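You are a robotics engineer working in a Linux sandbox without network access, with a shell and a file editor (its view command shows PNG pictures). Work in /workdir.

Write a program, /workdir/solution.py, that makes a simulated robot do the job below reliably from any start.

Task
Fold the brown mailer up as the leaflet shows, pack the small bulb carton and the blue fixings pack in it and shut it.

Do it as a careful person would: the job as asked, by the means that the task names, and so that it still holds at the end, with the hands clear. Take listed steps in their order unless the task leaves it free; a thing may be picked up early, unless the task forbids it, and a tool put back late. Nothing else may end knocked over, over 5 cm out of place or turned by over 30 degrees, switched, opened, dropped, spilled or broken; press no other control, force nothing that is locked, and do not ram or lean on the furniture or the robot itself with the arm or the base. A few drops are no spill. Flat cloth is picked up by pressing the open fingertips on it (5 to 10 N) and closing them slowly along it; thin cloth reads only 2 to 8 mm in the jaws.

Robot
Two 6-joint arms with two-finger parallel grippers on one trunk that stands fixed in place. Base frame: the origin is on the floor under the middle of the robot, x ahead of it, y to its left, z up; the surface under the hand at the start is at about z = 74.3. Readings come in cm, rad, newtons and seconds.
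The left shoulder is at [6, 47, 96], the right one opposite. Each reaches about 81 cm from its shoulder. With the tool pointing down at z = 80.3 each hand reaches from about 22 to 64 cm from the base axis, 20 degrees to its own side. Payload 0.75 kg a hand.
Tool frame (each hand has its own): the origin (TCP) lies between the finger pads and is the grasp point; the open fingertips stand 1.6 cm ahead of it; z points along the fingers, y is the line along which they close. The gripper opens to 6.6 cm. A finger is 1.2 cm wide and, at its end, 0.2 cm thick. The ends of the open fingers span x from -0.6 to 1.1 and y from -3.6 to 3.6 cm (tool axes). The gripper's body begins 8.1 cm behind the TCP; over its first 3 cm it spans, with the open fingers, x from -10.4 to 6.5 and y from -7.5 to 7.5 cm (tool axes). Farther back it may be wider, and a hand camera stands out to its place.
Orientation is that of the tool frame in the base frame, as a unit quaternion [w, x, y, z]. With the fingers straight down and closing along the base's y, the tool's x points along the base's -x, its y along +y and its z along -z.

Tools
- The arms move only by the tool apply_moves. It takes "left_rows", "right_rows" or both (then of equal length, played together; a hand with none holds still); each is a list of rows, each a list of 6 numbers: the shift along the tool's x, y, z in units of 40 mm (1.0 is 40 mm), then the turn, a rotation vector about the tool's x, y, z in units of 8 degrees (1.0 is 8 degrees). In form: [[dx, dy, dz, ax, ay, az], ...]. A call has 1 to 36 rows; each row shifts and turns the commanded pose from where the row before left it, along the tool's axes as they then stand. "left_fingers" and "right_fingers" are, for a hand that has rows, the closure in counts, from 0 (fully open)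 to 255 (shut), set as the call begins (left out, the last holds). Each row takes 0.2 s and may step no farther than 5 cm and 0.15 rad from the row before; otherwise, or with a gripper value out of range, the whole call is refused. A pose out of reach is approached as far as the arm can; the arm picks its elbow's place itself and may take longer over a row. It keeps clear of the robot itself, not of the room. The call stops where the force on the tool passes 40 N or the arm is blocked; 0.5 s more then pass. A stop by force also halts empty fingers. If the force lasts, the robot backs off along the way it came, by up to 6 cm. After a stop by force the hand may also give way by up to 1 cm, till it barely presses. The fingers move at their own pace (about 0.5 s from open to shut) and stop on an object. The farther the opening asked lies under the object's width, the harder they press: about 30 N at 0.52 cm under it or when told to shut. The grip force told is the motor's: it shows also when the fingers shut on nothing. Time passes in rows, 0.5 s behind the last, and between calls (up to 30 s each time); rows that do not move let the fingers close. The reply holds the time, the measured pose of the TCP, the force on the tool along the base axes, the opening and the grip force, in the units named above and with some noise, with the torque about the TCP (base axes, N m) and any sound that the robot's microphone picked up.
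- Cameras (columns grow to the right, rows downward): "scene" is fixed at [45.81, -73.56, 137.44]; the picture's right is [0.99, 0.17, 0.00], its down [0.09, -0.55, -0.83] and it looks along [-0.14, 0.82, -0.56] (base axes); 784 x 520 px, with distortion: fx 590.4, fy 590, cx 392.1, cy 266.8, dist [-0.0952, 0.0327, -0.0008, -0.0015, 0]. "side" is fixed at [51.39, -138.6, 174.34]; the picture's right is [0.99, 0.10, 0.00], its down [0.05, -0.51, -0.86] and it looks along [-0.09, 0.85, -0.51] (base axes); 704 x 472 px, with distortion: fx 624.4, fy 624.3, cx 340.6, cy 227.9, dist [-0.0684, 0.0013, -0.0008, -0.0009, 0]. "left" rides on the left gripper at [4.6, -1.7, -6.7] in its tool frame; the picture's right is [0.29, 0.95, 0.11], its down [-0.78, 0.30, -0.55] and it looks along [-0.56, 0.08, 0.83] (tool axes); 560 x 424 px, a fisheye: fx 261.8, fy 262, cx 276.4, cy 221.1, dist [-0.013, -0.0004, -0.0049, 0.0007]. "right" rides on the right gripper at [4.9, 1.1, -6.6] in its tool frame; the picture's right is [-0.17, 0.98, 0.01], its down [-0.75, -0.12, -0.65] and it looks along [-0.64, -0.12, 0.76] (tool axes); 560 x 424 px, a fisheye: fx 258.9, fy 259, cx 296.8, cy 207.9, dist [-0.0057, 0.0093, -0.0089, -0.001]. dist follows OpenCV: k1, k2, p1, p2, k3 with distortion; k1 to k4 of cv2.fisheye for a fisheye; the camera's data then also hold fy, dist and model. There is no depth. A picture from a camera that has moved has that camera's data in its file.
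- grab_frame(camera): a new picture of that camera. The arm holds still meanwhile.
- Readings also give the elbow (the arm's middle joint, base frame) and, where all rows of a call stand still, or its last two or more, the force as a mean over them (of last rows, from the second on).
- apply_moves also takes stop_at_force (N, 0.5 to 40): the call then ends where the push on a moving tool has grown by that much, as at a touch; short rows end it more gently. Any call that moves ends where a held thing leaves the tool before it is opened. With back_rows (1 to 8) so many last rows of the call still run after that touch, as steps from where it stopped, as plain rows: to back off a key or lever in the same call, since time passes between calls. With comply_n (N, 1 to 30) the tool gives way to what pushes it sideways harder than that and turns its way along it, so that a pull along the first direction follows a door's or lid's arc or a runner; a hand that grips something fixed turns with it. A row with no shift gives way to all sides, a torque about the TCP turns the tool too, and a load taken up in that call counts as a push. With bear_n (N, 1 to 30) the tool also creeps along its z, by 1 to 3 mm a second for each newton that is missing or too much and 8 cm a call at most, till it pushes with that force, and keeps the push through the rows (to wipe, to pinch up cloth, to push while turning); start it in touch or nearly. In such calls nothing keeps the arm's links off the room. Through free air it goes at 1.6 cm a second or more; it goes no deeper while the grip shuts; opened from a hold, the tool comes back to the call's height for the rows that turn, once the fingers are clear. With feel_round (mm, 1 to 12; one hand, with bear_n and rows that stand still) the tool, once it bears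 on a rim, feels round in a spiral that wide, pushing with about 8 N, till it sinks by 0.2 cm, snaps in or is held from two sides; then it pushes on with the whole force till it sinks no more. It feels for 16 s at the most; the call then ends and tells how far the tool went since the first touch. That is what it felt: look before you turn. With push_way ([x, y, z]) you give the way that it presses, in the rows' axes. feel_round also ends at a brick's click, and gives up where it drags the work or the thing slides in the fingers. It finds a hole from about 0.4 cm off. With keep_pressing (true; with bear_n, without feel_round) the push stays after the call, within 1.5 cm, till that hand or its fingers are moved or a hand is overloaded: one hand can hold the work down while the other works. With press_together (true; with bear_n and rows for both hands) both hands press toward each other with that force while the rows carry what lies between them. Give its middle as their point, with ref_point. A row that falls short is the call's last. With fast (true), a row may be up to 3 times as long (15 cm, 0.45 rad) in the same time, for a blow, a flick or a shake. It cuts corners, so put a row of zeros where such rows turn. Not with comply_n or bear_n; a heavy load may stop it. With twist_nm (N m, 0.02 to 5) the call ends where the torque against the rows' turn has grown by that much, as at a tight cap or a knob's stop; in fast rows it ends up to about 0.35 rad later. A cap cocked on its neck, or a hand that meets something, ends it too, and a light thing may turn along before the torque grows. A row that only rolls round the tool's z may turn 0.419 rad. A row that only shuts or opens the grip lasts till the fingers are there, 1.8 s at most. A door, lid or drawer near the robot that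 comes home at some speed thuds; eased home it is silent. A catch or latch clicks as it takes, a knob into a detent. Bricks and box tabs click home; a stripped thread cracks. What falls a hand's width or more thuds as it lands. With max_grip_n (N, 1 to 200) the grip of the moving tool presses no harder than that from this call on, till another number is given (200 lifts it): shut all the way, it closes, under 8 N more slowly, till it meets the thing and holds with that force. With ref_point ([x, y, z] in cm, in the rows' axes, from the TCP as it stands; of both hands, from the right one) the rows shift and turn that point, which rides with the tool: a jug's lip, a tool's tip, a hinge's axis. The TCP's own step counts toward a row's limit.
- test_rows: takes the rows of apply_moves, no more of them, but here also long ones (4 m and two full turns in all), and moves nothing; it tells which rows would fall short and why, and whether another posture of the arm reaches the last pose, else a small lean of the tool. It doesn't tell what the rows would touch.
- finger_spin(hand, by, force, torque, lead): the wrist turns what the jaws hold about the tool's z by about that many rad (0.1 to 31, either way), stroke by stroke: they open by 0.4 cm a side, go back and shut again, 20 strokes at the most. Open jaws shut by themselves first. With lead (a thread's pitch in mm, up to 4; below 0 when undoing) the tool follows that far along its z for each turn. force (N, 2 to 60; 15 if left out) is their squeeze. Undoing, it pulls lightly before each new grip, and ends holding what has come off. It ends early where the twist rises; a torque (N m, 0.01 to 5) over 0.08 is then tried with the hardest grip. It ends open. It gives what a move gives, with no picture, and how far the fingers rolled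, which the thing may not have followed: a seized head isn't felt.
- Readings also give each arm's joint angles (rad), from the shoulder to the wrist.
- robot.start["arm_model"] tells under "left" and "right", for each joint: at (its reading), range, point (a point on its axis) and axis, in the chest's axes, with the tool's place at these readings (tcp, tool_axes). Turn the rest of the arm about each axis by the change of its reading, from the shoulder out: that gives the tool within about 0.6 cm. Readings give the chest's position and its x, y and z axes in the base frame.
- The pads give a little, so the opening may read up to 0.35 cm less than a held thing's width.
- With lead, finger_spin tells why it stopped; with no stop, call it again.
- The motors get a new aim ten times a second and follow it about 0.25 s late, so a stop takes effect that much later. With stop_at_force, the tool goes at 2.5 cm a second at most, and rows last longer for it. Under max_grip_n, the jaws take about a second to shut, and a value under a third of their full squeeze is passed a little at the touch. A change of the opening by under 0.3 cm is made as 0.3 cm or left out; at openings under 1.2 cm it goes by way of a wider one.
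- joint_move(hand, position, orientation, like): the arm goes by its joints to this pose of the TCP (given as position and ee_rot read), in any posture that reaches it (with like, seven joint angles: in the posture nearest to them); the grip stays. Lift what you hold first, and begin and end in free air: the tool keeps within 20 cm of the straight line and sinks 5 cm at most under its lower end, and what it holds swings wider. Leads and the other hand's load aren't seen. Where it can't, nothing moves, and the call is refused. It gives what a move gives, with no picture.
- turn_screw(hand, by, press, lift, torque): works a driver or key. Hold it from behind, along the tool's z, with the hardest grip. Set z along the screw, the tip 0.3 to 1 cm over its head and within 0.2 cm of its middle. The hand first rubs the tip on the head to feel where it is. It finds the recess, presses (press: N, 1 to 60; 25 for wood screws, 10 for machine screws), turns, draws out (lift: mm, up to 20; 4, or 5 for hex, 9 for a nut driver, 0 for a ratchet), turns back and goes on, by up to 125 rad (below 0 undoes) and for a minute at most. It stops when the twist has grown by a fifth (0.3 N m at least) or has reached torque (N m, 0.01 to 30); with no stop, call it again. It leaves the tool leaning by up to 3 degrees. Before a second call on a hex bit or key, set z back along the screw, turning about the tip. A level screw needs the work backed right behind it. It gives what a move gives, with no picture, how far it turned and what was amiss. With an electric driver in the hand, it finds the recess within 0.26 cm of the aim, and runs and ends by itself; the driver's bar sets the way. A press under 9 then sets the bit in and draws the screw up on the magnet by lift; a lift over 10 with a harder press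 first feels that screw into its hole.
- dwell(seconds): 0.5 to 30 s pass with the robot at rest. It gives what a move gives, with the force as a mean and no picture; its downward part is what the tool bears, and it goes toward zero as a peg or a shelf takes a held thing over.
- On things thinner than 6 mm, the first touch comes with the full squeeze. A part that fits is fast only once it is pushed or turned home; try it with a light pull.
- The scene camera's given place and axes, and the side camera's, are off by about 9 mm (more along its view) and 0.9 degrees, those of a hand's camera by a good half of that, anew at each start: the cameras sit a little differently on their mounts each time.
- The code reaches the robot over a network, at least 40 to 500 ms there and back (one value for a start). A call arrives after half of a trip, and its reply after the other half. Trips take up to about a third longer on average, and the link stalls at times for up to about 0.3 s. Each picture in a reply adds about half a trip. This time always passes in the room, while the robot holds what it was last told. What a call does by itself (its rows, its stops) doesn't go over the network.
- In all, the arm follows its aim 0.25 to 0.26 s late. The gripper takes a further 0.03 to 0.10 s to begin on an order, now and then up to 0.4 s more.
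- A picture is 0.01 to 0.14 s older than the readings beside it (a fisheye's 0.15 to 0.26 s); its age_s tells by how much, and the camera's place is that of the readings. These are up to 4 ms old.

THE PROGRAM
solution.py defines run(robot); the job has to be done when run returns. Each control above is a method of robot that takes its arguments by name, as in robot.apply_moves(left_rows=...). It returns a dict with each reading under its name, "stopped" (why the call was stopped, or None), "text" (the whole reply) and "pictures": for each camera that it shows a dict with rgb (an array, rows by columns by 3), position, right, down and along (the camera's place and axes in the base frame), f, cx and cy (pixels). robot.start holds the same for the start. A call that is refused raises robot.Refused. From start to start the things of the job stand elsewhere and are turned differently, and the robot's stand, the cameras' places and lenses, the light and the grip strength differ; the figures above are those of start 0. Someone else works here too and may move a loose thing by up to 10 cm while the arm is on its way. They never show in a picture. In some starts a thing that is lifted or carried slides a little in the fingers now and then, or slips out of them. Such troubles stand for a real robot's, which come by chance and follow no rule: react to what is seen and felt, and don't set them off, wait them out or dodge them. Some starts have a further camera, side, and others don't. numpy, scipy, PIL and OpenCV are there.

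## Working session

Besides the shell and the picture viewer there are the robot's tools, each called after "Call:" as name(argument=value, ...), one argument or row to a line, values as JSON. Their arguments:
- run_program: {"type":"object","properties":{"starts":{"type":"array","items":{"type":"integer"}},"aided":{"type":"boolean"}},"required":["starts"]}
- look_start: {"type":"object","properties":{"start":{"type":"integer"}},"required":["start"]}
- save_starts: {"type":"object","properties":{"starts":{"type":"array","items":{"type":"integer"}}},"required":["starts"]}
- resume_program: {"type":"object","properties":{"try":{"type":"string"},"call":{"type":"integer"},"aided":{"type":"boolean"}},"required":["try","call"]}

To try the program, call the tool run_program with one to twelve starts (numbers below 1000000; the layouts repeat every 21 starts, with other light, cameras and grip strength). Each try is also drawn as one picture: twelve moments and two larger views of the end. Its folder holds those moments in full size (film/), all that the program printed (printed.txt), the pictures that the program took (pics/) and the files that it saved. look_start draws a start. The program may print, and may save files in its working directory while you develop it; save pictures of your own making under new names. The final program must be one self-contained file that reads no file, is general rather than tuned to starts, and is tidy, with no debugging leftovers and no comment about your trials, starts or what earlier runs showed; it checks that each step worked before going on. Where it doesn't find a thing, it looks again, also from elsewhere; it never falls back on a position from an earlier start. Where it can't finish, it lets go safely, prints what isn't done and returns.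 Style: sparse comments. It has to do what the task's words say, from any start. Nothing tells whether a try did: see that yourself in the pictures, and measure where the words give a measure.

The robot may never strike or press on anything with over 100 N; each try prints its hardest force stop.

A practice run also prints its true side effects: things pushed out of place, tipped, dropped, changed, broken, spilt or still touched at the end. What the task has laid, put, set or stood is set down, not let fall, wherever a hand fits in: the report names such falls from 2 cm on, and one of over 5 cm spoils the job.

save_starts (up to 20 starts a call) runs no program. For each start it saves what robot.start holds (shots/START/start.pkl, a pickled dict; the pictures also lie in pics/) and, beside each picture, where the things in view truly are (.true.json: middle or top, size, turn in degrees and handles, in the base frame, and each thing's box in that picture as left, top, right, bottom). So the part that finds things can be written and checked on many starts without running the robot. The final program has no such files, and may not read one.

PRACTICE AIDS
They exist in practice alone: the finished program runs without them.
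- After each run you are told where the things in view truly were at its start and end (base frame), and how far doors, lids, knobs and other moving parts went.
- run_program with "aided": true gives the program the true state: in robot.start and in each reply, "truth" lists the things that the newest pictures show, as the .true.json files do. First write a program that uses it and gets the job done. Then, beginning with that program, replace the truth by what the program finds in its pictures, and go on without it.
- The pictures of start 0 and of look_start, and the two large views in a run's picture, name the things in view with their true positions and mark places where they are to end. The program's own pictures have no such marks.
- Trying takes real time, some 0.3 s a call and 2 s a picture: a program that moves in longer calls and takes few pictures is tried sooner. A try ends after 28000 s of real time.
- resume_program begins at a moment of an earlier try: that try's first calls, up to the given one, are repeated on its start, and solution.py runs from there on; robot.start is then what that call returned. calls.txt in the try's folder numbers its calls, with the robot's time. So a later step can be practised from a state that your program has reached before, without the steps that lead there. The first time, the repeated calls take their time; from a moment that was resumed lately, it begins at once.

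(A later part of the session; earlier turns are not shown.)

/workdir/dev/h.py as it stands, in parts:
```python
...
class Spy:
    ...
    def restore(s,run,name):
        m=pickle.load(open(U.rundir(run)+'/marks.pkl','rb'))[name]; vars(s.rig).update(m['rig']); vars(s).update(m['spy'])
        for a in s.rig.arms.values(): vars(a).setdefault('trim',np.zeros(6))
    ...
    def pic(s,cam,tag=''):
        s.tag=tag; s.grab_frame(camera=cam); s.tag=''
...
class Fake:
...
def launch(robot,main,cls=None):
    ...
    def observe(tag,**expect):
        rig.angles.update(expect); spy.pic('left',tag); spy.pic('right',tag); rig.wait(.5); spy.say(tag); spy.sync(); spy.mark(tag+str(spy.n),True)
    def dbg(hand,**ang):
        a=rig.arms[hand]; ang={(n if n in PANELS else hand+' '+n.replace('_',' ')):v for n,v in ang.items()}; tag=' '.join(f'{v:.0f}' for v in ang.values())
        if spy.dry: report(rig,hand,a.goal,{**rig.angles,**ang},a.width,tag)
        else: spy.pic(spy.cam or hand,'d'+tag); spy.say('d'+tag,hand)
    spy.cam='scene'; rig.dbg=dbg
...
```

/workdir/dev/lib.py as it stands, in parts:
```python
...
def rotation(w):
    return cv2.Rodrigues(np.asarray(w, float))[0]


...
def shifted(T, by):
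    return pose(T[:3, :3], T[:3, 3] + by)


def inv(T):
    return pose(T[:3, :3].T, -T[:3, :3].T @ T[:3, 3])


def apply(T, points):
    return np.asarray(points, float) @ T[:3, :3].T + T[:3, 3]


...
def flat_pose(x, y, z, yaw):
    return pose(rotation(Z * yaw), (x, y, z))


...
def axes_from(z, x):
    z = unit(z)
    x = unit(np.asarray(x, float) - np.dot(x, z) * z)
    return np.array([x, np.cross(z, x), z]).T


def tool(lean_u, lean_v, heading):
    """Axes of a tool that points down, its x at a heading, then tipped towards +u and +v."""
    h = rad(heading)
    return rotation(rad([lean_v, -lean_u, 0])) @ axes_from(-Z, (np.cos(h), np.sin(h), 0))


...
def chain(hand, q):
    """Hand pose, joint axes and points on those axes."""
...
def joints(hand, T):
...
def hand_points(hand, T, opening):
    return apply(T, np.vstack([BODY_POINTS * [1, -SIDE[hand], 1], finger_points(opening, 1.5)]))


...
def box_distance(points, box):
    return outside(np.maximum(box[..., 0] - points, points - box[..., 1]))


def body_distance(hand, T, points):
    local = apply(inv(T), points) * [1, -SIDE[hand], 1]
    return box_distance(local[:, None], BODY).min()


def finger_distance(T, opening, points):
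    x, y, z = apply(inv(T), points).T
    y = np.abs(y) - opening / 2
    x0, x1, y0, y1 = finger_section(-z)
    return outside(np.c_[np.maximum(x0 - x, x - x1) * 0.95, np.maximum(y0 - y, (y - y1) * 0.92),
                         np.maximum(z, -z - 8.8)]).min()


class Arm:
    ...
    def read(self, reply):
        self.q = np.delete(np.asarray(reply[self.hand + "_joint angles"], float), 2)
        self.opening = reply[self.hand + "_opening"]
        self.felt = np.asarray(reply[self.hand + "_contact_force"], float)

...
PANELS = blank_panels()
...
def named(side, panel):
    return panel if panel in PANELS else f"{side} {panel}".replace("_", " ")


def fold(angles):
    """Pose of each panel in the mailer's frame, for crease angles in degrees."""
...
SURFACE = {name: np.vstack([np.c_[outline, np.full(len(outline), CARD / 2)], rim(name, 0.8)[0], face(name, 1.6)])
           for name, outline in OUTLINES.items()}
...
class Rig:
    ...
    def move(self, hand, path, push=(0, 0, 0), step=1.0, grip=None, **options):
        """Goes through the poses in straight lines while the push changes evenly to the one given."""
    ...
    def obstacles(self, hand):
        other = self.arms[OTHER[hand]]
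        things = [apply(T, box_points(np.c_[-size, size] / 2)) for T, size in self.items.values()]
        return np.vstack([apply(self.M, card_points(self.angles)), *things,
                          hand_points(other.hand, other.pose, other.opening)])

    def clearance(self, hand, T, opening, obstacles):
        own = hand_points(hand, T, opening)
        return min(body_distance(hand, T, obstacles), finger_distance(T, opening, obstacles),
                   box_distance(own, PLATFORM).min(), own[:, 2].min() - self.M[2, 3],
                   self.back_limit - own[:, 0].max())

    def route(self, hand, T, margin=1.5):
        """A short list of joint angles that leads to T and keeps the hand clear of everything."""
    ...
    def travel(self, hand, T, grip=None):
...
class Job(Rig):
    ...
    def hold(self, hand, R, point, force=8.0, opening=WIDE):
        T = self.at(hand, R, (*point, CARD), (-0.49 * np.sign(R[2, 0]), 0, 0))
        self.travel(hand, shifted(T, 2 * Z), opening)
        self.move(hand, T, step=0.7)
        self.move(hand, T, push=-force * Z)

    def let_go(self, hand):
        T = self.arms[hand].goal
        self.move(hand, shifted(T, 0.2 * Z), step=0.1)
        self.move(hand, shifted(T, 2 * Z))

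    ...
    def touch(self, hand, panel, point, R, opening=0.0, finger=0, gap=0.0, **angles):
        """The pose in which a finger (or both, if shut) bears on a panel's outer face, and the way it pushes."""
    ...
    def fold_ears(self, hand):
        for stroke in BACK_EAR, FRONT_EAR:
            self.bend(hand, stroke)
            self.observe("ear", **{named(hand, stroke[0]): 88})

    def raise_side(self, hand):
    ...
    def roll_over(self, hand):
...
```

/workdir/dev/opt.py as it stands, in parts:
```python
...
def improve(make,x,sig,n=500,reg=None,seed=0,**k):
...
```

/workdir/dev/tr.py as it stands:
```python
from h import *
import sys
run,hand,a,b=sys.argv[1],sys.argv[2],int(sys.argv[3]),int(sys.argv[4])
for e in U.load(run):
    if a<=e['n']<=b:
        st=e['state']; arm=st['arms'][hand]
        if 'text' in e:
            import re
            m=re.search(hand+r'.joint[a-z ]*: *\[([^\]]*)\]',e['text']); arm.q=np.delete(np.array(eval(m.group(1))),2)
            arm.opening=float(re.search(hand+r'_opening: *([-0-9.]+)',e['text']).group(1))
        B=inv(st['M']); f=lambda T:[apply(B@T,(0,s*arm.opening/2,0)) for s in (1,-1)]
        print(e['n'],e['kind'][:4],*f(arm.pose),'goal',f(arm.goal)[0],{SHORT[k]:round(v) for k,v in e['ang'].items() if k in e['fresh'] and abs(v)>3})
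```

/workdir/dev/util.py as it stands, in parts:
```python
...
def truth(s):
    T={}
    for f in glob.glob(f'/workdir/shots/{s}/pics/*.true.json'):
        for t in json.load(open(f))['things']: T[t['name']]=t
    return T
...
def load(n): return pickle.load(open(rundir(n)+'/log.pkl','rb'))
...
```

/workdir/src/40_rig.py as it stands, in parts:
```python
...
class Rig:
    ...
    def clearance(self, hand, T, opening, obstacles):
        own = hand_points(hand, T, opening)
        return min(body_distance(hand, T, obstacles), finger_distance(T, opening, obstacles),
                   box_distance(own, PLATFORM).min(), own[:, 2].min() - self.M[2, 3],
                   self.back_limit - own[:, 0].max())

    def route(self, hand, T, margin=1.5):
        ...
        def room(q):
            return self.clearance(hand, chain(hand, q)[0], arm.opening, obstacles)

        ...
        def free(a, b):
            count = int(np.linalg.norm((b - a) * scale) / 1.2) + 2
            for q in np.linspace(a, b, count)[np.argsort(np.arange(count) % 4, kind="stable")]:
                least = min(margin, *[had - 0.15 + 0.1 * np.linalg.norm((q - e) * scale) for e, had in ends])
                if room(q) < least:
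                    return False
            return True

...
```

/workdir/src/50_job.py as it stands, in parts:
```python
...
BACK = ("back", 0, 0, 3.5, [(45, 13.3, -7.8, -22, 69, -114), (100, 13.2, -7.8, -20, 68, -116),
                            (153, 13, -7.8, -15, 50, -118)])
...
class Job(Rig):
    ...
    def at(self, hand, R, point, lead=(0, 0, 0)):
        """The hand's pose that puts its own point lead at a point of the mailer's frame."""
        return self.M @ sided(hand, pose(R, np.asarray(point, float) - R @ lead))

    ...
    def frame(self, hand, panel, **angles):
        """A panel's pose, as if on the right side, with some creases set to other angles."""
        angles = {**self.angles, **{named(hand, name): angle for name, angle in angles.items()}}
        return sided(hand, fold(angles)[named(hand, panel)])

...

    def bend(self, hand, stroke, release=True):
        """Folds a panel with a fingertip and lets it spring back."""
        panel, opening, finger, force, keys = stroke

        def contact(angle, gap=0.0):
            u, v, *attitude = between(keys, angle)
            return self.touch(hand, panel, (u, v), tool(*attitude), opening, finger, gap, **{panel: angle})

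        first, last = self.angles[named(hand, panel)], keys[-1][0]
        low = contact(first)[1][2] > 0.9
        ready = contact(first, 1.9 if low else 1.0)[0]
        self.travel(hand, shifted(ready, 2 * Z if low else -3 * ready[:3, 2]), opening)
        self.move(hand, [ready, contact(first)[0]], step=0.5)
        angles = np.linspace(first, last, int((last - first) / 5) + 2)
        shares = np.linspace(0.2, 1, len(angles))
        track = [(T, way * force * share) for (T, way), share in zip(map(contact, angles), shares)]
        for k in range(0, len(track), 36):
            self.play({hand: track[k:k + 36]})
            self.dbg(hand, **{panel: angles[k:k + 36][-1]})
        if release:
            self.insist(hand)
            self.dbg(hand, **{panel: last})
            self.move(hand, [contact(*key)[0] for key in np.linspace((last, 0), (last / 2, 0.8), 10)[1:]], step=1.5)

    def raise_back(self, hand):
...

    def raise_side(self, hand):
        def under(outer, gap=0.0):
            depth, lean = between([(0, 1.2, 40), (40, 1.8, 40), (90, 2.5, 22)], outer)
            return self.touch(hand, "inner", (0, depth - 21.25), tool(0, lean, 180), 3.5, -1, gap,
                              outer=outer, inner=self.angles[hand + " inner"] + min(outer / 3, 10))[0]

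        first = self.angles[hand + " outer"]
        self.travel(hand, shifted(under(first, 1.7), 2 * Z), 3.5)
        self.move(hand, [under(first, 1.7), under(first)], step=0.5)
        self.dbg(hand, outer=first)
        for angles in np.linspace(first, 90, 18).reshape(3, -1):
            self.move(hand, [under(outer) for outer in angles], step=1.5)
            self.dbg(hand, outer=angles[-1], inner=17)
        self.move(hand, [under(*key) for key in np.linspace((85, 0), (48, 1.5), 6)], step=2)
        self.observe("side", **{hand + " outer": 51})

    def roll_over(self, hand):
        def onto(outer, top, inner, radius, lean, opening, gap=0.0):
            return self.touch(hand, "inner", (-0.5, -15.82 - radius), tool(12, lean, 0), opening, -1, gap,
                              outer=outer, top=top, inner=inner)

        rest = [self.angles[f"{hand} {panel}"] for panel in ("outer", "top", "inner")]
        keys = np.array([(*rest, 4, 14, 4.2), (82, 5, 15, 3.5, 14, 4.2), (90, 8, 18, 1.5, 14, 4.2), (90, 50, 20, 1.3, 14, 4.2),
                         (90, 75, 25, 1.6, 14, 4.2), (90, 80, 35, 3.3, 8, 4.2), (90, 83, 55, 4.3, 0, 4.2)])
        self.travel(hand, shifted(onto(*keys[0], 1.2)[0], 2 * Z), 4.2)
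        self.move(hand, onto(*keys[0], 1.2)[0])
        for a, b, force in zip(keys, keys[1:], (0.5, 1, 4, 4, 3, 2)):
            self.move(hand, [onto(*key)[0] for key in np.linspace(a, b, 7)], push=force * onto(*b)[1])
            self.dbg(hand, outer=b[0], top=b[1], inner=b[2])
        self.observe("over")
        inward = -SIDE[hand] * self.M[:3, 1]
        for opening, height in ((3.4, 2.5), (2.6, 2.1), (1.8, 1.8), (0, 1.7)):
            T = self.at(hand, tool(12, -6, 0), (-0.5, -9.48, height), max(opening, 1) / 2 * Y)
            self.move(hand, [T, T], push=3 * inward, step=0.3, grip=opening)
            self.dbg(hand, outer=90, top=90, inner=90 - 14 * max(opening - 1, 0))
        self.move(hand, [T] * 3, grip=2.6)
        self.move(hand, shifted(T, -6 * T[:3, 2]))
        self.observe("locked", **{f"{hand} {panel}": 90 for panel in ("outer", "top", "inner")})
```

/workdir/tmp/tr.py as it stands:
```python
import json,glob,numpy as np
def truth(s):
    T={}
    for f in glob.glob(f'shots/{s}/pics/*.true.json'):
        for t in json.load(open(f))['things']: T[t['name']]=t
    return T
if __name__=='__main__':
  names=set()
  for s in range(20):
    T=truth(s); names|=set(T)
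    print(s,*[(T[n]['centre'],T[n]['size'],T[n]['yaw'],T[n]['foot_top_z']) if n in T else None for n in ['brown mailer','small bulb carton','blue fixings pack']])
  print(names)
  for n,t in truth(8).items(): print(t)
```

View /workdir/tmp/a.png

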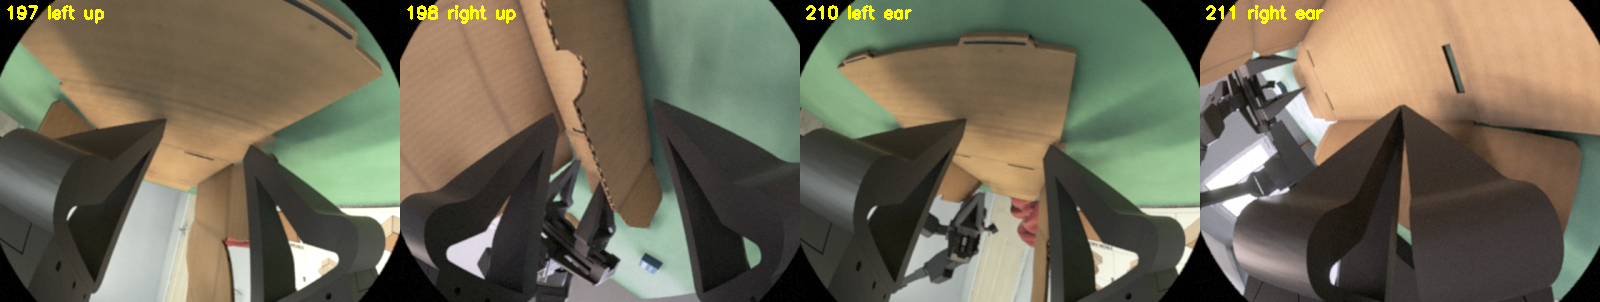

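```bash
cd /workdir && sed -i "s/print(e\['n'\],e\['kind'\]\[:4\],\*f(arm.pose)/D=B@e['G']@e['Mt']; print(e['n'],e['kind'][:4],'dM',D[:2,3],round(deg(yaw(D))),*f(arm.pose)/" dev/tr.py && python3 dev/tr.py 37 right 199 205 | cut -c1-100;  python3 dev/tr.py 37 left 186 205 | cut -c1-100 | sed -n '1p;9p;13p;16,19p'
```

```text
199 dwel dM [ 0.88 -0.23] 3 [-7.48  1.76  3.32] [-3.92  1.63  6.07] goal [-7.24  2.3   4.74] {'F': 8
200 appl dM [ 0.   -0.01] 0 [-8.71  2.78  5.45] [-5.21  2.58  8.26] goal [-8.6   3.    5.51] {'F': 8
201 appl dM [ 0.   -0.01] 0 [-6.98  2.61  7.01] [-6.98  2.61  7.01] goal [-6.86  2.91  6.93] {'F': 8
202 appl dM [ 4.42 -3.19] 18 [  9.92 -13.6    3.19] [  9.92 -13.6    3.19] goal [  9.59 -13.75   3.0
203 appl dM [ 4.42 -3.19] 18 [  8.69 -12.     0.78] [  8.69 -12.     0.78] goal [  8.53 -12.07   0.7
204 appl dM [ 4.13 -3.13] 17 [ 5.62 -7.25  3.71] [ 5.62 -7.25  3.71] goal [ 3.66 -5.93  2.19] {'F': 
205 pic dM [ 4.12 -3.05] 17 [ 5.62 -7.25  3.71] [ 5.62 -7.25  3.71] goal [ 3.66 -5.93  2.19] {'F': 7
187 appl dM [0. 0.] 0 [ 4.77 13.24  0.55] [ 0.38 13.24  0.55] goal [ 4.51 13.43  0.63] {'F': 11, 'B'
195 pic dM [ 0.89 -0.23] 3 [ 4.9  13.19  0.55] [ 0.51 13.16  0.56] goal [ 4.51 13.43  0.63] {'F': 15
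199 dwel dM [ 0.88 -0.23] 3 [ 4.89 13.18  0.56] [ 0.5  13.15  0.57] goal [ 4.51 13.43  0.63] {'F': 8
202 appl dM [ 4.42 -3.19] 18 [ 3.86 12.01  0.57] [-0.52 12.33  0.58] goal [ 4.37 13.44  0.63] {'B': 
203 appl dM [ 4.42 -3.19] 18 [ 3.86 12.01  0.57] [-0.52 12.33  0.58] goal [ 4.37 13.44  0.63] {'B': 
204 appl dM [ 4.13 -3.13] 17 [ 3.94 12.25  0.5 ] [-0.48 12.56  0.52] goal [ 4.39 13.43  0.63] {'F': 
205 pic dM [ 4.12 -3.05] 17 [ 3.94 12.25  0.5 ] [-0.48 12.56  0.52] goal [ 4.39 13.43  0.63] {'F': 7
```

```bash
cd /workdir && cat > dev/t1.py <<'E'
from h import *
L={e['n']:e for e in U.load(37)}
j=Job.__new__(Job); vars(j).update(copy.deepcopy(L[201]['state']))
T=L[202]['state']['arms']['right'].goal
j.arms['right'].opening=0
r=j.route('right',T); ob=j.obstacles('right')
r=[joints('right',j.arms['right'].goal)]+r
F=fold(j.angles); C={n:apply(j.M@F[n],SURFACE[n]) for n in PANELS}
for a,b in zip(r,r[1:]):
    print('leg',a,b)
    for q in np.linspace(a,b,9):
        P=chain('right',q)[0]
        print(apply(inv(j.M),P[:3,3]),round(j.clearance('right',P,0,ob),2),min((round(body_distance('right',P,c),1),n) for n,c in C.items()),min((round(finger_distance(P,0,c),1),n) for n,c in C.items()))
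print(L[202]['text'])
E
python3 dev/t1.py
```

```text
leg [ 1.24  0.81  1.29 -0.81  0.94  0.08] [1.23 0.77 1.25 0.11 1.02 1.17]
[-6.86  2.91  6.93] 1.32 (np.float64(9.2), 'front') (np.float64(1.3), 'front')
[-8.37  2.87  6.11] 2.0 (np.float64(9.4), 'front') (np.float64(2.0), 'front')
[-10.     3.01   5.42] 3.36 (np.float64(9.8), 'front') (np.float64(3.4), 'front')
[-11.72   3.32   4.9 ] 4.44 (np.float64(10.2), 'front') (np.float64(4.9), 'front')
[-13.5    3.8    4.56] 3.78 (np.float64(9.9), 'front') (np.float64(6.6), 'front')
[-15.32   4.44   4.41] 2.34 (np.float64(9.7), 'front') (np.float64(8.3), 'front')
[-17.15   5.22   4.47] 1.98 (np.float64(10.3), 'front') (np.float64(10.1), 'front')
[-18.97   6.13   4.75] 2.62 (np.float64(9.6), 'front') (np.float64(11.6), 'front')
[-20.76   7.14   5.24] 3.58 (np.float64(9.1), 'front') (np.float64(13.0), 'front')
leg [1.23 0.77 1.25 0.11 1.02 1.17] [0.38 0.98 1.11 0.83 1.04 2.13]
[-20.76   7.14   5.24] 3.58 (np.float64(9.1), 'front') (np.float64(13.0), 'front')
[-16.88   5.67   4.58] 4.48 (np.float64(6.7), 'front') (np.float64(8.6), 'front')
[-12.99   3.94   4.03] 3.89 (np.float64(5.3), 'front') (np.float64(4.3), 'front')
[-9.1   1.93  3.61] 0.52 (np.float64(4.7), 'front') (np.float64(0.5), 'front')
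[-5.22 -0.4   3.3 ] -0.12 (np.float64(2.1), 'lid') (np.float64(-0.1), 'front')
[-1.37 -3.1   3.09] -1.12 (np.float64(-1.1), 'lid') (np.float64(2.7), 'base')
[ 2.42 -6.2   2.98] -1.64 (np.float64(-1.6), 'right wing') (np.float64(0.2), 'right wing')
[ 6.09 -9.74  2.95] -2.69 (np.float64(-0.2), 'right wing') (np.float64(-0.5), 'right back ear')
[  9.59 -13.75   3.01] -5.27 (np.float64(2.9), 'right wing') (np.float64(1.7), 'right back ear')
time: 323.3
left_position: [42.55, 13.08, 76.02]
left_ee_rot: [0.246, 0.64, 0.672, -0.279]
left_contact_force: [0.5, -6.5, 17.1]
left_mean force: [1.59, -5.76, 16.27]
left_torque: [-0.24, 0.07, -0.01]
left_opening: 4.39
left_finger_force: 0.0
left_joint angles: [0.497, 0.723, 0.0, 1.778, 1.278, 0.703, -2.08]
left_elbow: [27.4, 35.4, 114.6]
right_position: [54.02, -13.24, 78.21]
right_ee_rot: [-0.33, 0.829, 0.44, 0.103]
right_contact_force: [-9.0, -3.5, 2.5]
right_mean force: [-9.02, -4.36, 2.55]
right_torque: [-0.08, -0.15, -0.06]
right_opening: 0.0
right_finger_force: 18.2
right_joint angles: [0.394, 0.983, 0.0, 1.086, 0.81, 1.068, 2.154]
right_elbow: [32.09, -36.11, 107.68]
right joints allow a turn about the tool's z of: [0.873, -5.061]
chest position: [-0.02, -0.02, 95.99]
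chest axes: [[1.0, 0.0, 0.0002], [0.0, 1.0, 0.0002], [-0.0002, -0.0002, 1.0]]
```

```bash
cd /workdir && python3 - <<'E'
import re
p='src/40_rig.py'; s=open(p).read()
s=s.replace('''        return min(body_distance(hand, T, obstacles), finger_distance(T, opening, obstacles),
                   box_distance(own, PLATFORM).min(), own[:, 2].min() - self.M[2, 3],
                   self.back_limit - own[:, 0].max())''','''        return np.array([body_distance(hand, T, obstacles), finger_distance(T, opening, obstacles),
                         box_distance(own, PLATFORM).min(), own[:, 2].min() - self.M[2, 3],
                         self.back_limit - own[:, 0].max()])''')
s=s.replace('''                least = min(margin, *[had - 0.15 + 0.1 * np.linalg.norm((q - e) * scale) for e, had in ends])
                if room(q) < least:''','''                least = np.minimum(*[had - 0.15 + 0.1 * np.linalg.norm((q - e) * scale) for e, had in ends])
                if np.any(room(q) < np.minimum(least, margin)):''')
open(p,'w').write(s)
E
python3 - <<'E'
import sys; sys.path.insert(0,'/workdir/dev')
import util as U
for S in (0,5,6,9,11,15):
    t=U.truth(S)
    print(S,{k:{a:b for a,b in v.items() if a not in('name','box')} for k,v in t.items() if 'leaflet' in k or 'shirt' in k})
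print([k for k in U.truth(0) if not k.startswith('brown')])
E
dev/mk 6 <<'E'
def main(j,s):
    s.restore(37,'up199'); h,o='left','right'; j.back_limit=64
    j.fold_ears(o)
    j.let_go(h); j.hold(o, tool(0, 40, -90), (0, -13.2), 12); j.observe('held')
    j.fold_ears(h); j.raise_side(h)
    if s.dry: j.roll_over(h)
E
```

```text
0 {}
5 {}
6 {}
9 {}
11 {}
15 {}
['small bulb carton', 'blue fixings pack']
156 q345 1.6 0.56 2.7 room 0.18 hands 18.2 plat 16.8 tab 1.9/2.0 xmax 53 body rw 1.2 fing rbe 0.0
156 q345 1.6 0.56 2.7 room 0.18 hands 18.2 plat 16.8 tab 1.9/2.0 xmax 53 body rw 1.2 fing rbe 0.0
153 q345 1.2 0.73 0.1 room 0.38 hands 18.7 plat 18.2 tab 2.5/1.4 xmax 54 body ri 2.1 fing rfe -0.0 F 0.6
153 q345 1.2 0.73 0.1 room 0.38 hands 18.7 plat 18.2 tab 2.5/1.4 xmax 54 body ri 2.1 fing rfe -0.0 F 0.6
156 q345 2.1 0.42 2.4 room 0.22 hands 17.5 plat 14.0 tab 1.9/2.0 xmax 50 body lw 1.2 fing lbe 0.0
156 q345 2.1 0.42 2.4 room 0.22 hands 17.5 plat 14.0 tab 1.9/2.0 xmax 50 body lw 1.2 fing lbe 0.0
153 q345 1.4 0.54 -0.0 room 0.34 hands 17.5 plat 15.9 tab 2.5/1.4 xmax 50 body li 2.1 fing lfe 0.0 F 0.6
153 q345 1.4 0.54 -0.0 room 0.34 hands 17.5 plat 15.9 tab 2.5/1.4 xmax 50 body li 2.1 fing lfe 0.0 F 0.6
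-0 q345 1.4 0.62 -0.7 room 0.42 hands 28.8 plat 17.3 tab 3.1/-0.0 xmax 52 body li 6.7 fing li -0.1
26 17 q345 1.2 0.64 -0.4 room 0.44 hands 25.2 plat 17.9 tab 8.6/5.4 xmax 52 body li 6.2 fing li 0.1
58 17 q345 0.8 0.66 0.1 room 0.46 hands 20.2 plat 19.3 tab 13.1/8.8 xmax 53 body T 5.7 fing li 0.0
90 17 q345 0.3 0.84 0.6 room 0.57 hands 14.9 plat 20.3 tab 15.5/9.4 xmax 54 body T 1.2 fing li 0.0
82 5 15 q345 -0.0 0.65 -2.2 room 0.45 hands 17.7 plat 13.1 tab 15.4/8.9 xmax 46 body lw 5.4 fing li 0.0
90 8 18 q345 -0.0 0.62 -2.2 room 0.42 hands 16.5 plat 12.2 tab 13.4/7.0 xmax 46 body lw 3.8 fing li -0.0
90 50 20 q345 -0.0 0.61 -2.2 room 0.41 hands 15.2 plat 12.0 tab 12.4/5.9 xmax 46 body lw 3.1 fing li -0.0
90 75 25 q345 -0.0 0.60 -2.2 room 0.40 hands 14.5 plat 11.8 tab 11.4/4.9 xmax 46 body lw 2.9 fing li 0.0
90 80 35 q345 -0.1 0.75 -2.1 room 0.49 hands 12.1 plat 11.8 tab 11.4/4.2 xmax 47 body lw 2.9 fing li 0.0 lo 0.2 lfe 0.4 lt 0.6
90 83 55 q345 -0.2 0.92 -2.0 room 0.39 hands 10.8 plat 11.6 tab 10.5/2.9 xmax 47 body lw 2.9 fing li 0.0 lo 0.3 lfe 0.5 lt 0.6
90 90 56 q345 -0.3 1.06 -2.0 room 0.32 hands 9.9 plat 11.6 tab 9.4/2.0 xmax 47 body L 2.8 fing li -0.1 lo -0.0 lt -0.0 lfe 0.2
90 90 68 q345 -0.3 1.04 -2.0 room 0.32 hands 10.4 plat 11.5 tab 9.0/1.7 xmax 47 body lw 2.8 fing li -0.1 lo -0.0 lt -0.0 lfe 0.1 lbe 0.8
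90 90 79 q345 -0.3 1.02 -2.0 room 0.33 hands 10.8 plat 11.5 tab 8.7/1.5 xmax 47 body L 2.7 fing li -0.1 lo -0.0 lt -0.0 lfe 0.1 lbe 0.7
90 90 90 q345 -0.3 1.01 -2.0 room 0.34 hands 11.2 plat 11.4 tab 8.7/1.5 xmax 47 body L 2.7 fing lo -0.5 lt -0.5 lfe -0.4 li -0.2 lbe 0.6
calls 273 time 148
```

Call:
resume_program(
  try="037_start6",
  call=199,
  aided=true,
)

```text
start 6: the program ran to its end; ended at 440 s after 72 calls; force stops 0; side effects: spares box right side is still touched; spares box left inner is still touched; picture: runs/038_start6/film.png
truly, at the start (base frame, cm): brown mailer middle [36.0, 5.0, 74.0], turned -97.0 degrees; small bulb carton middle [30.2, -29.1, 75.6], turned -107.0 degrees; brown mailer inside top [36.4, 5.0, 74.2], turned -97.0 degrees; blue fixings pack middle [34.4, 39.0, 74.8], turned -94.0 degrees; brown mailer left wall top middle [37.8, 20.4, 74.0], turned to 0.0 degrees (shut 90.0, open 0.0); brown mailer left inner wall middle [38.2, 23.6, 74.0], turned to 0.0 degrees (shut 90.0, open 0.0); brown mailer left outer wall middle [37.4, 17.2, 74.0], turned to -0.0 degrees (shut 90.0, open 0.0); brown mailer left front ear middle [29.2, 17.3, 74.0], turned to -0.0 degrees (shut 90.0, open 0.0); brown mailer left back ear middle [45.4, 15.4, 74.0], turned to 0.0 degrees (shut 90.0, open 0.0); brown mailer front wall middle [27.8, 6.0, 74.0], turned to 0.0 degrees (shut 90.0, open 0.0); brown mailer back wall middle [44.3, 4.1, 74.0], turned to -0.0 degrees (shut 90.0, open 0.0); brown mailer left lid wing middle [53.6, 13.4, 74.0], turned to 0.0 degrees (shut 90.0, open 0.0); brown mailer right front ear middle [26.6, -5.3, 74.0], turned to -0.0 degrees (shut 90.0, open 0.0); brown mailer right outer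 wall middle [34.6, -7.1, 74.0], turned to -0.0 degrees (shut 90.0, open 0.0); brown mailer right wall top middle [34.2, -10.3, 74.0], turned to 0.0 degrees (shut 90.0, open 0.0); brown mailer right inner wall middle [33.9, -13.5, 74.0], turned to 0.0 degrees (shut 90.0, open 0.0)
truly, at the end (base frame, cm): brown mailer middle [42.9, 0.4, 75.3], turned -84.0 degrees; small bulb carton middle [30.2, -29.1, 75.6], turned -107.0 degrees; brown mailer inside top [43.3, 0.4, 75.5], turned -84.0 degrees; blue fixings pack middle [34.4, 39.0, 74.8], turned -94.0 degrees; brown mailer left inner wall middle [41.1, 16.9, 82.3], turned to 7.5 degrees (shut 90.0, open 0.0); brown mailer right outer wall middle [44.2, -11.7, 74.0], turned to 7.9 degrees (shut 90.0, open 0.0); brown mailer right wall top middle [44.5, -14.9, 74.1], turned to 0.5 degrees (shut 90.0, open 0.0); brown mailer left wall top middle [41.4, 14.6, 80.1], turned to 0.9 degrees (shut 90.0, open 0.0); brown mailer right inner wall middle [44.9, -18.1, 74.4], turned to 6.6 degrees (shut 90.0, open 0.0); brown mailer right back ear middle [48.0, -8.8, 77.4], turned to 83.3 degrees (shut 90.0, open 0.0); brown mailer right front ear middle [40.1, -9.7, 77.3], turned to 81.5 degrees (shut 90.0, open 0.0); brown mailer left outer wall middle [41.6, 11.9, 78.3], turned to 27.1 degrees (shut 90.0, open 0.0); brown mailer left back ear middle [46.0, 9.3, 79.9], turned to 87.2 degrees (shut 90.0, open 0.0); brown mailer left front ear middle [38.1, 8.6, 79.8], turned to 84.4 degrees (shut 90.0, open 0.0); brown mailer left lid wing middle [50.9, 10.1, 87.1], turned to 1.4 degrees (shut 90.0, open 0.0); brown mailer right lid wing middle [53.1, -10.2, 84.3], turned to 1.3 degrees (shut 90.0, open 0.0)
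truly, parts that move: brown mailer left wall top turns from 90 (shut) to 0 (open) degrees: 0 at the start, -7.9 to 6 on the way, 0.9 at the end; brown mailer left inner wall turns from 90 (shut) to 0 (open) degrees: 0 at the start, -0.6 to 13.5 on the way, 7.5 at the end; brown mailer left outer wall turns from 90 (shut) to 0 (open) degrees: -0 at the start, -0.1 to 50.8 on the way, 27.1 at the end; brown mailer left front ear turns from 90 (shut) to 0 (open) degrees: -0 at the start, -30.4 to 153.9 on the way, 84.4 at the end; brown mailer left back ear turns from 90 (shut) to 0 (open) degrees: 0 at the start, -10.8 to 161.2 on the way, 87.2 at the end; brown mailer front wall turns from 90 (shut) to 0 (open) degrees: 0 at the start, 0 to 150 on the way, 74.9 at the end; brown mailer back wall turns from 90 (shut) to 0 (open) degrees: -0 at the start, -0 to 82.5 on the way, 70.4 at the end; brown mailer left lid wing turns from 90 (shut) to 0 (open) degrees: 0 at the start, 0 to 1.4 on the way, 1.4 at the end
```

```bash
cd /workdir && dev/o
```

```text
== runs/038_start6
206 d156 r 4.0,-6.0,2.6 lag 4,0,4 F -5,-5,4 g0.00 F=83 B=73 lbe=-10 lfe=-12 lw=1 lt=1 li=7 rbe=151 rfe=-12 rw=1 ri=7
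209 d156 r 3.8,-5.8,2.2 lag 1,1,0 F 1,1,2 g0.00
213 ear rbe=84
217 d153 r -3.6,-5.6,2.0 lag -2,4,3 F -3,-3,2 g0.00 F=75 rfe=154
219 d153 r -3.4,-5.7,1.9 lag -1,3,2 F 1,0,2 g0.00 rfe=152
223 ear rfe=82
233 held
238 d156 l 4.5,5.8,2.6 lag 5,-1,2 F -5,4,3 g0.00 B=70 lbe=161
241 d156 l 4.1,6.1,2.3 lag 1,2,-2 F 1,-1,1 g0.00 lbe=154
245 ear lbe=87
249 d153 l -3.6,5.6,2.1 lag 0,-4,2 F -4,4,3 g0.00 lfe=153
252 d153 l -3.7,5.9,1.9 lag -1,-1,0 F 2,-2,2 g0.00 lfe=152
256 ear lfe=84
261 d-0 l 0.5,19.1,1.3 lag 4,1,1 F -4,3,3 g3.53 li=8
263 d26 17 l 0.3,16.7,6.6 lag 3,0,-1 F 0,1,-5 g3.53 dM 0.0,-0.3,1.4,0.1 tilt9 lo=7 lt=4 li=12 ro=9
265 d58 17 l 0.2,12.2,10.1 lag 2,0,2 F -5,4,1 g3.53 dM 0.0,-1.1,3.1,-0.0 tilt20 lo=10 lt=6 li=14 ro=20
267 d90 17 l 0.6,7.6,10.2 lag 5,7,1 F -10,11,3 g3.60 dM 0.0,-1.5,2.8,-0.3 tilt20 lo=51 lt=-8 li=-1
271 side dM 0.1,-0.3,1.3,-0.2 tilt8 lo=27 lt=1 li=8 ro=8
```

```bash
cd /workdir && cat dev/opt.py && cat dev/a_wall.py
```

```text
from srch import *
class J(Job):
    def __init__(s): s.M=np.eye(4); s.angles=dict.fromkeys(CREASES,0.)
j=J()
MS=[flat_pose(39.5,-2,74,rad(5)),flat_pose(42,3,74,rad(-5)),flat_pose(39.5,3,74,rad(5)),flat_pose(42,-2,74,rad(-5))]
def terms(seq,Ms=None,extra=None):
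    """seq: (T, angles, opening, skip)"""
    out={}
    for T,ang,w,skip in seq:
        ang={**j.angles,**{named('right',k):v for k,v in ang.items()}}
        d=raw(T,ang,w,tuple(named('right',k) for k in skip),Ms or MS,extra)
        for k,v in d.items(): out.setdefault(k,[]).append(v)
    return {k:np.array(v) for k,v in out.items()}
def raw(T,ang,w,skip,Ms,extra):
    key=(tuple(sorted(ang.items())),skip)
    if key not in score.c:
        F=fold(ang); score.c[key]=(card_points(ang),np.vstack([apply(F[n],DENSE[n]) for n in PANELS if n not in skip]))
    C,D=score.c[key]; P=hand_points('right',T,w); D=D[np.linalg.norm(D-T[:3,3],axis=1)<10]
    d=dict(j=8*min(joint_room(joints('right',M@T)) for M in Ms),body=body_distance('right',T,C)-.15,tab=P[:len(BODY_POINTS),2].min()-.3,plat=box_distance(apply(Ms[0],P),PLATFORM).min(),fing=2.5*(finger_distance(T,w,D)-.15) if len(D) else 9)
    if extra is not None: d['o']=min(body_distance('right',T,extra),finger_distance(T,w,extra))-1
    return d
def improve(make,x,sig,n=500,reg=None,seed=0,**k):
    x=np.array(x,float); sig=np.broadcast_to(sig,x.shape); r=np.random.default_rng(seed)
    def f(x):
        try: t=terms(make(x),**k)
        except ValueError: return 1e9
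        return np.log(sum(np.exp(-2*v).sum() for v in t.values()))/2+(reg(x) if reg else 0)
    b=f(x)
    for i in range(n):
        y=x+sig*r.normal(size=x.shape)*(r.random(x.shape)<.35)*(1.2-i/n); v=f(y)
        if v<b: x,b=y,v
    print(np.round(x,1).tolist(),{a:round(float(v.min()),1) for a,v in terms(make(x),**k).items()}); return x
def bendseq(panel,keys,angles,w=0,finger=0):
    out=[]
    for i,a in enumerate(angles):
        u,v,*att=between(keys,a)
        out.append((j.touch('right',panel,(u,v),tool(*att),w,finger,1. if i==0 else 0,**{panel:a})[0],{panel:a},w,(panel,)))
    return out
def attitude(R):
    z=R[:,2]; ax=np.cross(-Z,z); w=unit(ax)*np.arccos(-z[2]); x=rotation(w).T@R[:,0]
    return [-deg(w[1]),deg(w[0]),deg(np.arctan2(x[1],x[0]))]
from opt import *
import sys
def other(x):
    out=[]
    for T,a,w,_ in bendseq('back',x,A,W,-1)[1:]:
        F=j.frame('right','back',**a); D=apply(F,np.vstack([DENSE['right wing'],DENSE['lid'],DENSE['tuck']])); D=D[apply(inv(T),D)[:,1]>0]
        out.append(finger_distance(T,w,D)-.15 if len(D) else 3)
    return np.array(out)
def reg(x):
    r=(np.diff(x[:,3:],axis=0)**2).sum()/2e4
    for a in A:
        n=j.frame('right','back',back=a)[:3,2]; r+=20*max(0,np.interp(a,(45,100),least)-tool(*between(x,a)[2:])[:,2]@n)
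    return r+(2*np.maximum(0,1-other(x)).sum() if W else 0)
sig=[0,0,0,5,5,10]; Ms=[flat_pose(32,-4,74,.08),flat_pose(34,-1,74,-.08),flat_pose(34,-4,74,.08)]; j.angles.update({'right back ear':5,'right inner':8})
A=[47,47,55,65,80,95,110,125,140,150,158]
sk=lambda q:[(T,a,w,('wing','lid')) for T,a,w,_ in q]
for W,least,u,V,hd in eval(sys.argv[1]):
    k=[[45,u,V,-8,85,hd[0]], [100, u, V, -8, 75, hd[1]], [158.0, u, V, -8, 60, hd[2]]]
    x=improve(lambda x:sk(bendseq('back',x,A,W,-(W>0))),k,sig,n=400,reg=reg,Ms=Ms)
    if W: print(other(x))
```

```bash
cd /workdir && cat > dev/a_hold.py <<'E'
from opt import *
j.angles.update({'back':88,'front':88,**{f'{s} {e} ear':88 for s in SIDE for e in('back','front')},'right outer':90,'right top':90,'right inner':90,'left inner':8})
E=[]
for o,d,l in ((60,2,33),(90,2.5,22),(90,2.5,30))[::2]:
    E.append(hand_points('left',j.touch('left','inner',(-1,d-21.25),tool(8,l,180),3.5,-1,0,outer=o,inner=17)[0],3.5))
for o,t,i,r,l in ((90,50,20,1.3,14),(90,83,55,4.3,0)):
    E.append(hand_points('left',j.touch('left','inner',(-.5,-15.82-r),tool(12,l,0),4.2,-1,0,outer=o,top=t,inner=i)[0],4.2))
E.append(hand_points('left',j.at('left',tool(12,-6,0),(-.5,-9.48,1.7),.5*Y),1))
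E=np.vstack(E)
Ms=[flat_pose(40,-2,74,.08),flat_pose(43,2,74,-.08)]
for hd,x in ((90,[-1,-3,20,10]),(90,[-1,-3,20,30]),(-90,[-1,-3,25,10]),(-90,[0,-3,25,40]),(90,[1,-4,25,70])):
    def make(x):
        R=rotation(Z*rad(-x[3]))@tool(0,x[2],hd)
        return [(j.at('right',R,(x[0],x[1],.3),(-0.49*np.sign(R[2,0]),0,0)),{},3.,('base',))]
    print(hd,end=' '); improve(make,x,[1,1,5,10],n=300,Ms=Ms,extra=E,reg=lambda x:-.15*x[1])
E
python3 dev/a_hold.py
```

```text
90 [-0.8, -1.8, 29.3, 7.6] {'j': 2.5, 'body': -0.5, 'tab': 3.5, 'plat': 14.4, 'fing': -0.6, 'o': -0.5}
90 [0.8, -1.2, 27.0, 24.4] {'j': 0.9, 'body': -0.3, 'tab': 4.1, 'plat': 14.1, 'fing': -0.0, 'o': -0.1}
-90 [1.4, -0.4, 27.2, 6.7] {'j': 1.7, 'body': -1.3, 'tab': 4.3, 'plat': 16.7, 'fing': 0.2, 'o': -0.8}
-90 [0.3, -2.1, 24.7, 21.7] {'j': 2.2, 'body': -0.9, 'tab': 4.7, 'plat': 14.7, 'fing': 0.9, 'o': -0.9}
90 [1.7, -0.9, 15.1, 52.4] {'j': -0.0, 'body': -0.6, 'tab': 6.9, 'plat': 12.8, 'fing': 1.9, 'o': -1.6}
```

```bash
cd /workdir && python3 - <<'E'
p='src/50_job.py'; s=open(p).read()
s=s.replace('''    def bend(self, hand, stroke, release=True):''','''    def bend(self, hand, stroke, release=True, last=None):''')
s=s.replace('''self.angles[named(hand, panel)], keys[-1][0]''','''self.angles[named(hand, panel)], last or keys[-1][0]''')
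s=s.replace('''            self.move(hand, [contact(*key)[0] for key in np.linspace((last, 0), (last / 2, 0.8), 10)[1:]], step=1.5)
''','''            self.arms[hand].trim *= 0.3
            self.move(hand, [contact(*key)[0] for key in np.linspace((last, 0), (77, 0.8), 10)[1:]], step=1.5)
''')
s=s.replace('''        shares = np.linspace(0.2, 1, len(angles))
''','''        shares = np.interp(angles, (first, keys[-1][0]), (0.2, 1))
''')
s=s.replace('''    def raise_side(self, hand):''','''    def clamp_front(self, hand):
        """Takes the front wall between the fingers, sets it upright and bears down on it."""
        def fork(angle, height):
            T = self.frame(hand, "front", front=angle)
            R = T[:3, :3] @ axes_from(rotation(Z * rad(35)) @ X, -Y)
            return self.at(hand, R, apply(T, (-8.4, -3.8, CARD / 2)), height * Z)

        angle = self.angles["front"]
        self.travel(hand, fork(angle, 6), 2.6)
        self.move(hand, fork(angle, 0))
        self.move(hand, [fork(a, 0) for a in np.linspace(angle, 88, 4)], grip=1.2)
        self.move(hand, [fork(88, 0)] * 4, grip=0)
        self.move(hand, fork(88, 0), push=-8 * Z)
        self.angles["front"] = 88

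    def raise_side(self, hand):''')
open(p,'w').write(s)
E
dev/mk 6 <<'E'
def main(j,s):
    s.restore(38,'ear223'); h,o='left','right'; j.back_limit=64
    j.clamp_front(o); j.dbg(o); j.let_go(h); j.observe('held')
    j.fold_ears(h); j.bend(h,BACK,last=93); j.observe('str',back=88); j.raise_side(h)
    j.roll_over(h)
E
```

```text
 q345 0.9 0.59 -1.7 room 0.39 hands 13.2 plat 14.0 tab 5.8/2.9 xmax 46 body F 2.6 fing F -0.1
156 q345 2.0 0.42 2.5 room 0.22 hands 9.5 plat 14.4 tab 2.2/2.2 xmax 50 body lw 1.3 fing lbe 0.0
156 q345 2.0 0.42 2.5 room 0.22 hands 9.5 plat 14.4 tab 2.2/2.2 xmax 50 body lw 1.3 fing lbe 0.0
153 q345 1.4 0.54 -0.0 room 0.34 hands 9.0 plat 16.0 tab 2.3/1.2 xmax 50 body li 1.9 fing lfe 0.0 F 0.5
153 q345 1.4 0.54 -0.0 room 0.34 hands 9.0 plat 16.0 tab 2.3/1.2 xmax 50 body li 1.9 fing lfe 0.0 F 0.5
93 q345 1.4 1.21 -1.5 room 0.21 hands 14.6 plat 26.7 tab 5.2/7.1 xmax 60 body lw 2.7 fing lw 0.1 L 0.6
93 q345 1.4 1.21 -1.5 room 0.21 hands 14.6 plat 26.7 tab 5.2/7.1 xmax 60 body lw 2.7 fing lw 0.1 L 0.6
-0 q345 1.3 0.62 -0.7 room 0.42 hands 20.1 plat 17.3 tab 3.1/-0.0 xmax 52 body lw 6.5 fing li -0.1
26 17 q345 1.2 0.64 -0.4 room 0.44 hands 17.1 plat 17.9 tab 8.6/5.4 xmax 52 body lw 6.0 fing li 0.1
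58 17 q345 0.8 0.66 0.1 room 0.46 hands 11.9 plat 19.3 tab 13.1/8.8 xmax 53 body T 4.4 fing li 0.0
90 17 q345 0.3 0.84 0.6 room 0.57 hands 5.3 plat 20.4 tab 15.5/9.4 xmax 54 body T 1.2 fing li 0.0
82 5 15 q345 -0.0 0.65 -2.2 room 0.45 hands 7.0 plat 13.1 tab 15.4/8.9 xmax 46 body lw 4.6 fing li 0.0
90 8 18 q345 -0.0 0.62 -2.2 room 0.42 hands 6.0 plat 12.3 tab 13.4/7.0 xmax 46 body lw 2.7 fing li -0.0
90 50 20 q345 -0.0 0.61 -2.2 room 0.41 hands 5.0 plat 12.0 tab 12.4/5.9 xmax 46 body lw 1.9 fing li -0.0
90 75 25 q345 -0.0 0.60 -2.2 room 0.40 hands 4.7 plat 11.8 tab 11.4/4.9 xmax 46 body lw 1.6 fing li 0.0
90 80 35 q345 -0.1 0.75 -2.1 room 0.49 hands 2.3 plat 11.9 tab 11.4/4.2 xmax 47 body lw 1.7 fing li 0.0 lo 0.2 lfe 0.4 lt 0.6 lbe 0.8
90 83 55 q345 -0.2 0.92 -2.0 room 0.39 hands 3.0 plat 11.7 tab 10.5/2.9 xmax 47 body lw 1.8 fing li 0.0 lo 0.3 lfe 0.5 lt 0.6
90 90 56 q345 -0.3 1.06 -2.0 room 0.32 hands 3.6 plat 11.7 tab 9.4/2.0 xmax 47 body L 1.7 fing li -0.1 lo -0.0 lt -0.0 lfe 0.2 lbe 0.6
90 90 68 q345 -0.3 1.04 -2.0 room 0.32 hands 4.1 plat 11.5 tab 9.0/1.7 xmax 47 body lw 1.8 fing li -0.1 lo -0.0 lt -0.0 lfe 0.2 lbe 0.6
90 90 79 q345 -0.3 1.02 -2.0 room 0.33 hands 4.5 plat 11.5 tab 8.7/1.5 xmax 47 body lw 1.8 fing li -0.1 lo -0.0 lt -0.0 lfe 0.1 lbe 0.6
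90 90 90 q345 -0.3 1.01 -2.0 room 0.34 hands 4.8 plat 11.4 tab 8.7/1.5 xmax 47 body lw 1.7 fing lo -0.5 lt -0.5 lfe -0.4 li -0.2 lbe 0.6
   warn 285: {'lhands': -0.02}
calls 288 time 120
```

```bash
cd /workdir && python3 - <<'E'
p='src/50_job.py'; s=open(p).read()
s=s.replace('''        self.move(hand, shifted(T, -6 * T[:3, 2]))
''','''        self.move(hand, self.at(hand, tool(12, 5, 0), (-1.5, -9, 7.5)))
''')
open(p,'w').write(s)
p='dev/h.py'; s=open(p).read()
s=s.replace('''else: spy.pic(spy.cam or hand,'d'+tag); spy.say''','''else: [spy.pic(c,'d'+tag) for c in (spy.cam or hand).split(',')]; spy.say''')
open(p,'w').write(s)
E
dev/mk 6 <<'E' | grep -v q345
def main(j,s):
    s.restore(38,'ear223'); h,o='left','right'; j.back_limit=64; s.cam='right'
    j.clamp_front(o); j.dbg(o); j.let_go(h); j.observe('held')
    j.fold_ears(h); j.bend(h,BACK,last=93); j.observe('str',back=88); s.cam='right,scene'; j.raise_side(h)
    if j.angles['left outer']>35: j.roll_over(h)
E
```

```text
calls 288 time 119
```

Call:
resume_program(
  try="038_start6",
  call=223,
  aided=true,
)

```text
start 6: the program ran to its end; ended at 497 s after 103 calls; force stops 0; side effects: spares box front is still touched; spares box left inner is still touched; picture: runs/039_start6/film.png
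truly, at the start (base frame, cm): brown mailer middle [36.0, 5.0, 74.0], turned -97.0 degrees; small bulb carton middle [30.2, -29.1, 75.6], turned -107.0 degrees; brown mailer inside top [36.4, 5.0, 74.2], turned -97.0 degrees; blue fixings pack middle [34.4, 39.0, 74.8], turned -94.0 degrees; brown mailer left wall top middle [37.8, 20.4, 74.0], turned to 0.0 degrees (shut 90.0, open 0.0); brown mailer left inner wall middle [38.2, 23.6, 74.0], turned to 0.0 degrees (shut 90.0, open 0.0); brown mailer left outer wall middle [37.4, 17.2, 74.0], turned to -0.0 degrees (shut 90.0, open 0.0); brown mailer left front ear middle [29.2, 17.3, 74.0], turned to -0.0 degrees (shut 90.0, open 0.0); brown mailer left back ear middle [45.4, 15.4, 74.0], turned to 0.0 degrees (shut 90.0, open 0.0); brown mailer front wall middle [27.8, 6.0, 74.0], turned to 0.0 degrees (shut 90.0, open 0.0); brown mailer back wall middle [44.3, 4.1, 74.0], turned to -0.0 degrees (shut 90.0, open 0.0); brown mailer left lid wing middle [53.6, 13.4, 74.0], turned to 0.0 degrees (shut 90.0, open 0.0); brown mailer right front ear middle [26.6, -5.3, 74.0], turned to -0.0 degrees (shut 90.0, open 0.0); brown mailer right outer wall middle [34.6, -7.1, 74.0], turned to -0.0 degrees (shut 90.0, open 0.0); brown mailer right wall top middle [34.2, -10.3, 74.0], turned to 0.0 degrees (shut 90.0, open 0.0); brown mailer right inner wall middle [33.9, -13.5, 74.0], turned to 0.0 degrees (shut 90.0, open 0.0)
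truly, at the end (base frame, cm): brown mailer middle [42.7, 0.5, 74.1], turned -83.0 degrees; small bulb carton middle [30.2, -29.1, 75.6], turned -107.0 degrees; brown mailer inside top [43.1, 0.6, 74.2], turned -83.0 degrees; blue fixings pack middle [34.4, 39.0, 74.8], turned -94.0 degrees; brown mailer left inner wall middle [41.6, 10.2, 80.4], turned to 49.5 degrees (shut 90.0, open 0.0); brown mailer front wall middle [37.3, -0.1, 76.9], turned to 88.3 degrees (shut 90.0, open 0.0); brown mailer left wall top middle [41.3, 13.0, 79.1], turned to 56.8 degrees (shut 90.0, open 0.0); brown mailer right front ear middle [40.7, -9.1, 76.9], turned to 81.9 degrees (shut 90.0, open 0.0); brown mailer left front ear middle [38.6, 9.3, 76.9], turned to 85.6 degrees (shut 90.0, open 0.0); brown mailer left outer wall middle [41.5, 11.5, 76.4], turned to 54.9 degrees (shut 90.0, open 0.0); brown mailer left back ear middle [44.9, 10.1, 77.0], turned to 83.7 degrees (shut 90.0, open 0.0); brown mailer left lid wing middle [47.7, 11.5, 85.1], turned to 1.5 degrees (shut 90.0, open 0.0); brown mailer right back ear middle [47.1, -8.3, 77.0], turned to 83.6 degrees (shut 90.0, open 0.0); brown mailer right outer wall middle [44.2, -11.6, 74.1], turned to 0.0 degrees (shut 90.0, open 0.0); brown mailer back wall middle [48.3, 1.2, 77.0], turned to 85.5 degrees (shut 90.0, open 0.0); brown mailer lid middle [48.9, 1.2, 85.1], turned to 0.5 degrees (shut 90.0, open 0.0)
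truly, parts that move: brown mailer left wall top turns from 90 (shut) to 0 (open) degrees: 0 at the start, 0 to 97.6 on the way, 56.8 at the end; brown mailer left inner wall turns from 90 (shut) to 0 (open) degrees: 0 at the start, 0 to 93.6 on the way, 49.5 at the end; brown mailer left outer wall turns from 90 (shut) to 0 (open) degrees: -0 at the start, -0.1 to 90.4 on the way, 54.9 at the end; brown mailer left front ear turns from 90 (shut) to 0 (open) degrees: -0 at the start, -12.2 to 155.1 on the way, 85.6 at the end; brown mailer left back ear turns from 90 (shut) to 0 (open) degrees: 0 at the start, -10.4 to 158.6 on the way, 83.7 at the end; brown mailer front wall turns from 90 (shut) to 0 (open) degrees: 0 at the start, 0 to 88.8 on the way, 88.3 at the end; brown mailer back wall turns from 90 (shut) to 0 (open) degrees: -0 at the start, -0 to 92.6 on the way, 85.5 at the end; brown mailer left lid wing turns from 90 (shut) to 0 (open) degrees: 0 at the start, 0 to 3.7 on the way, 1.5 at the end
```

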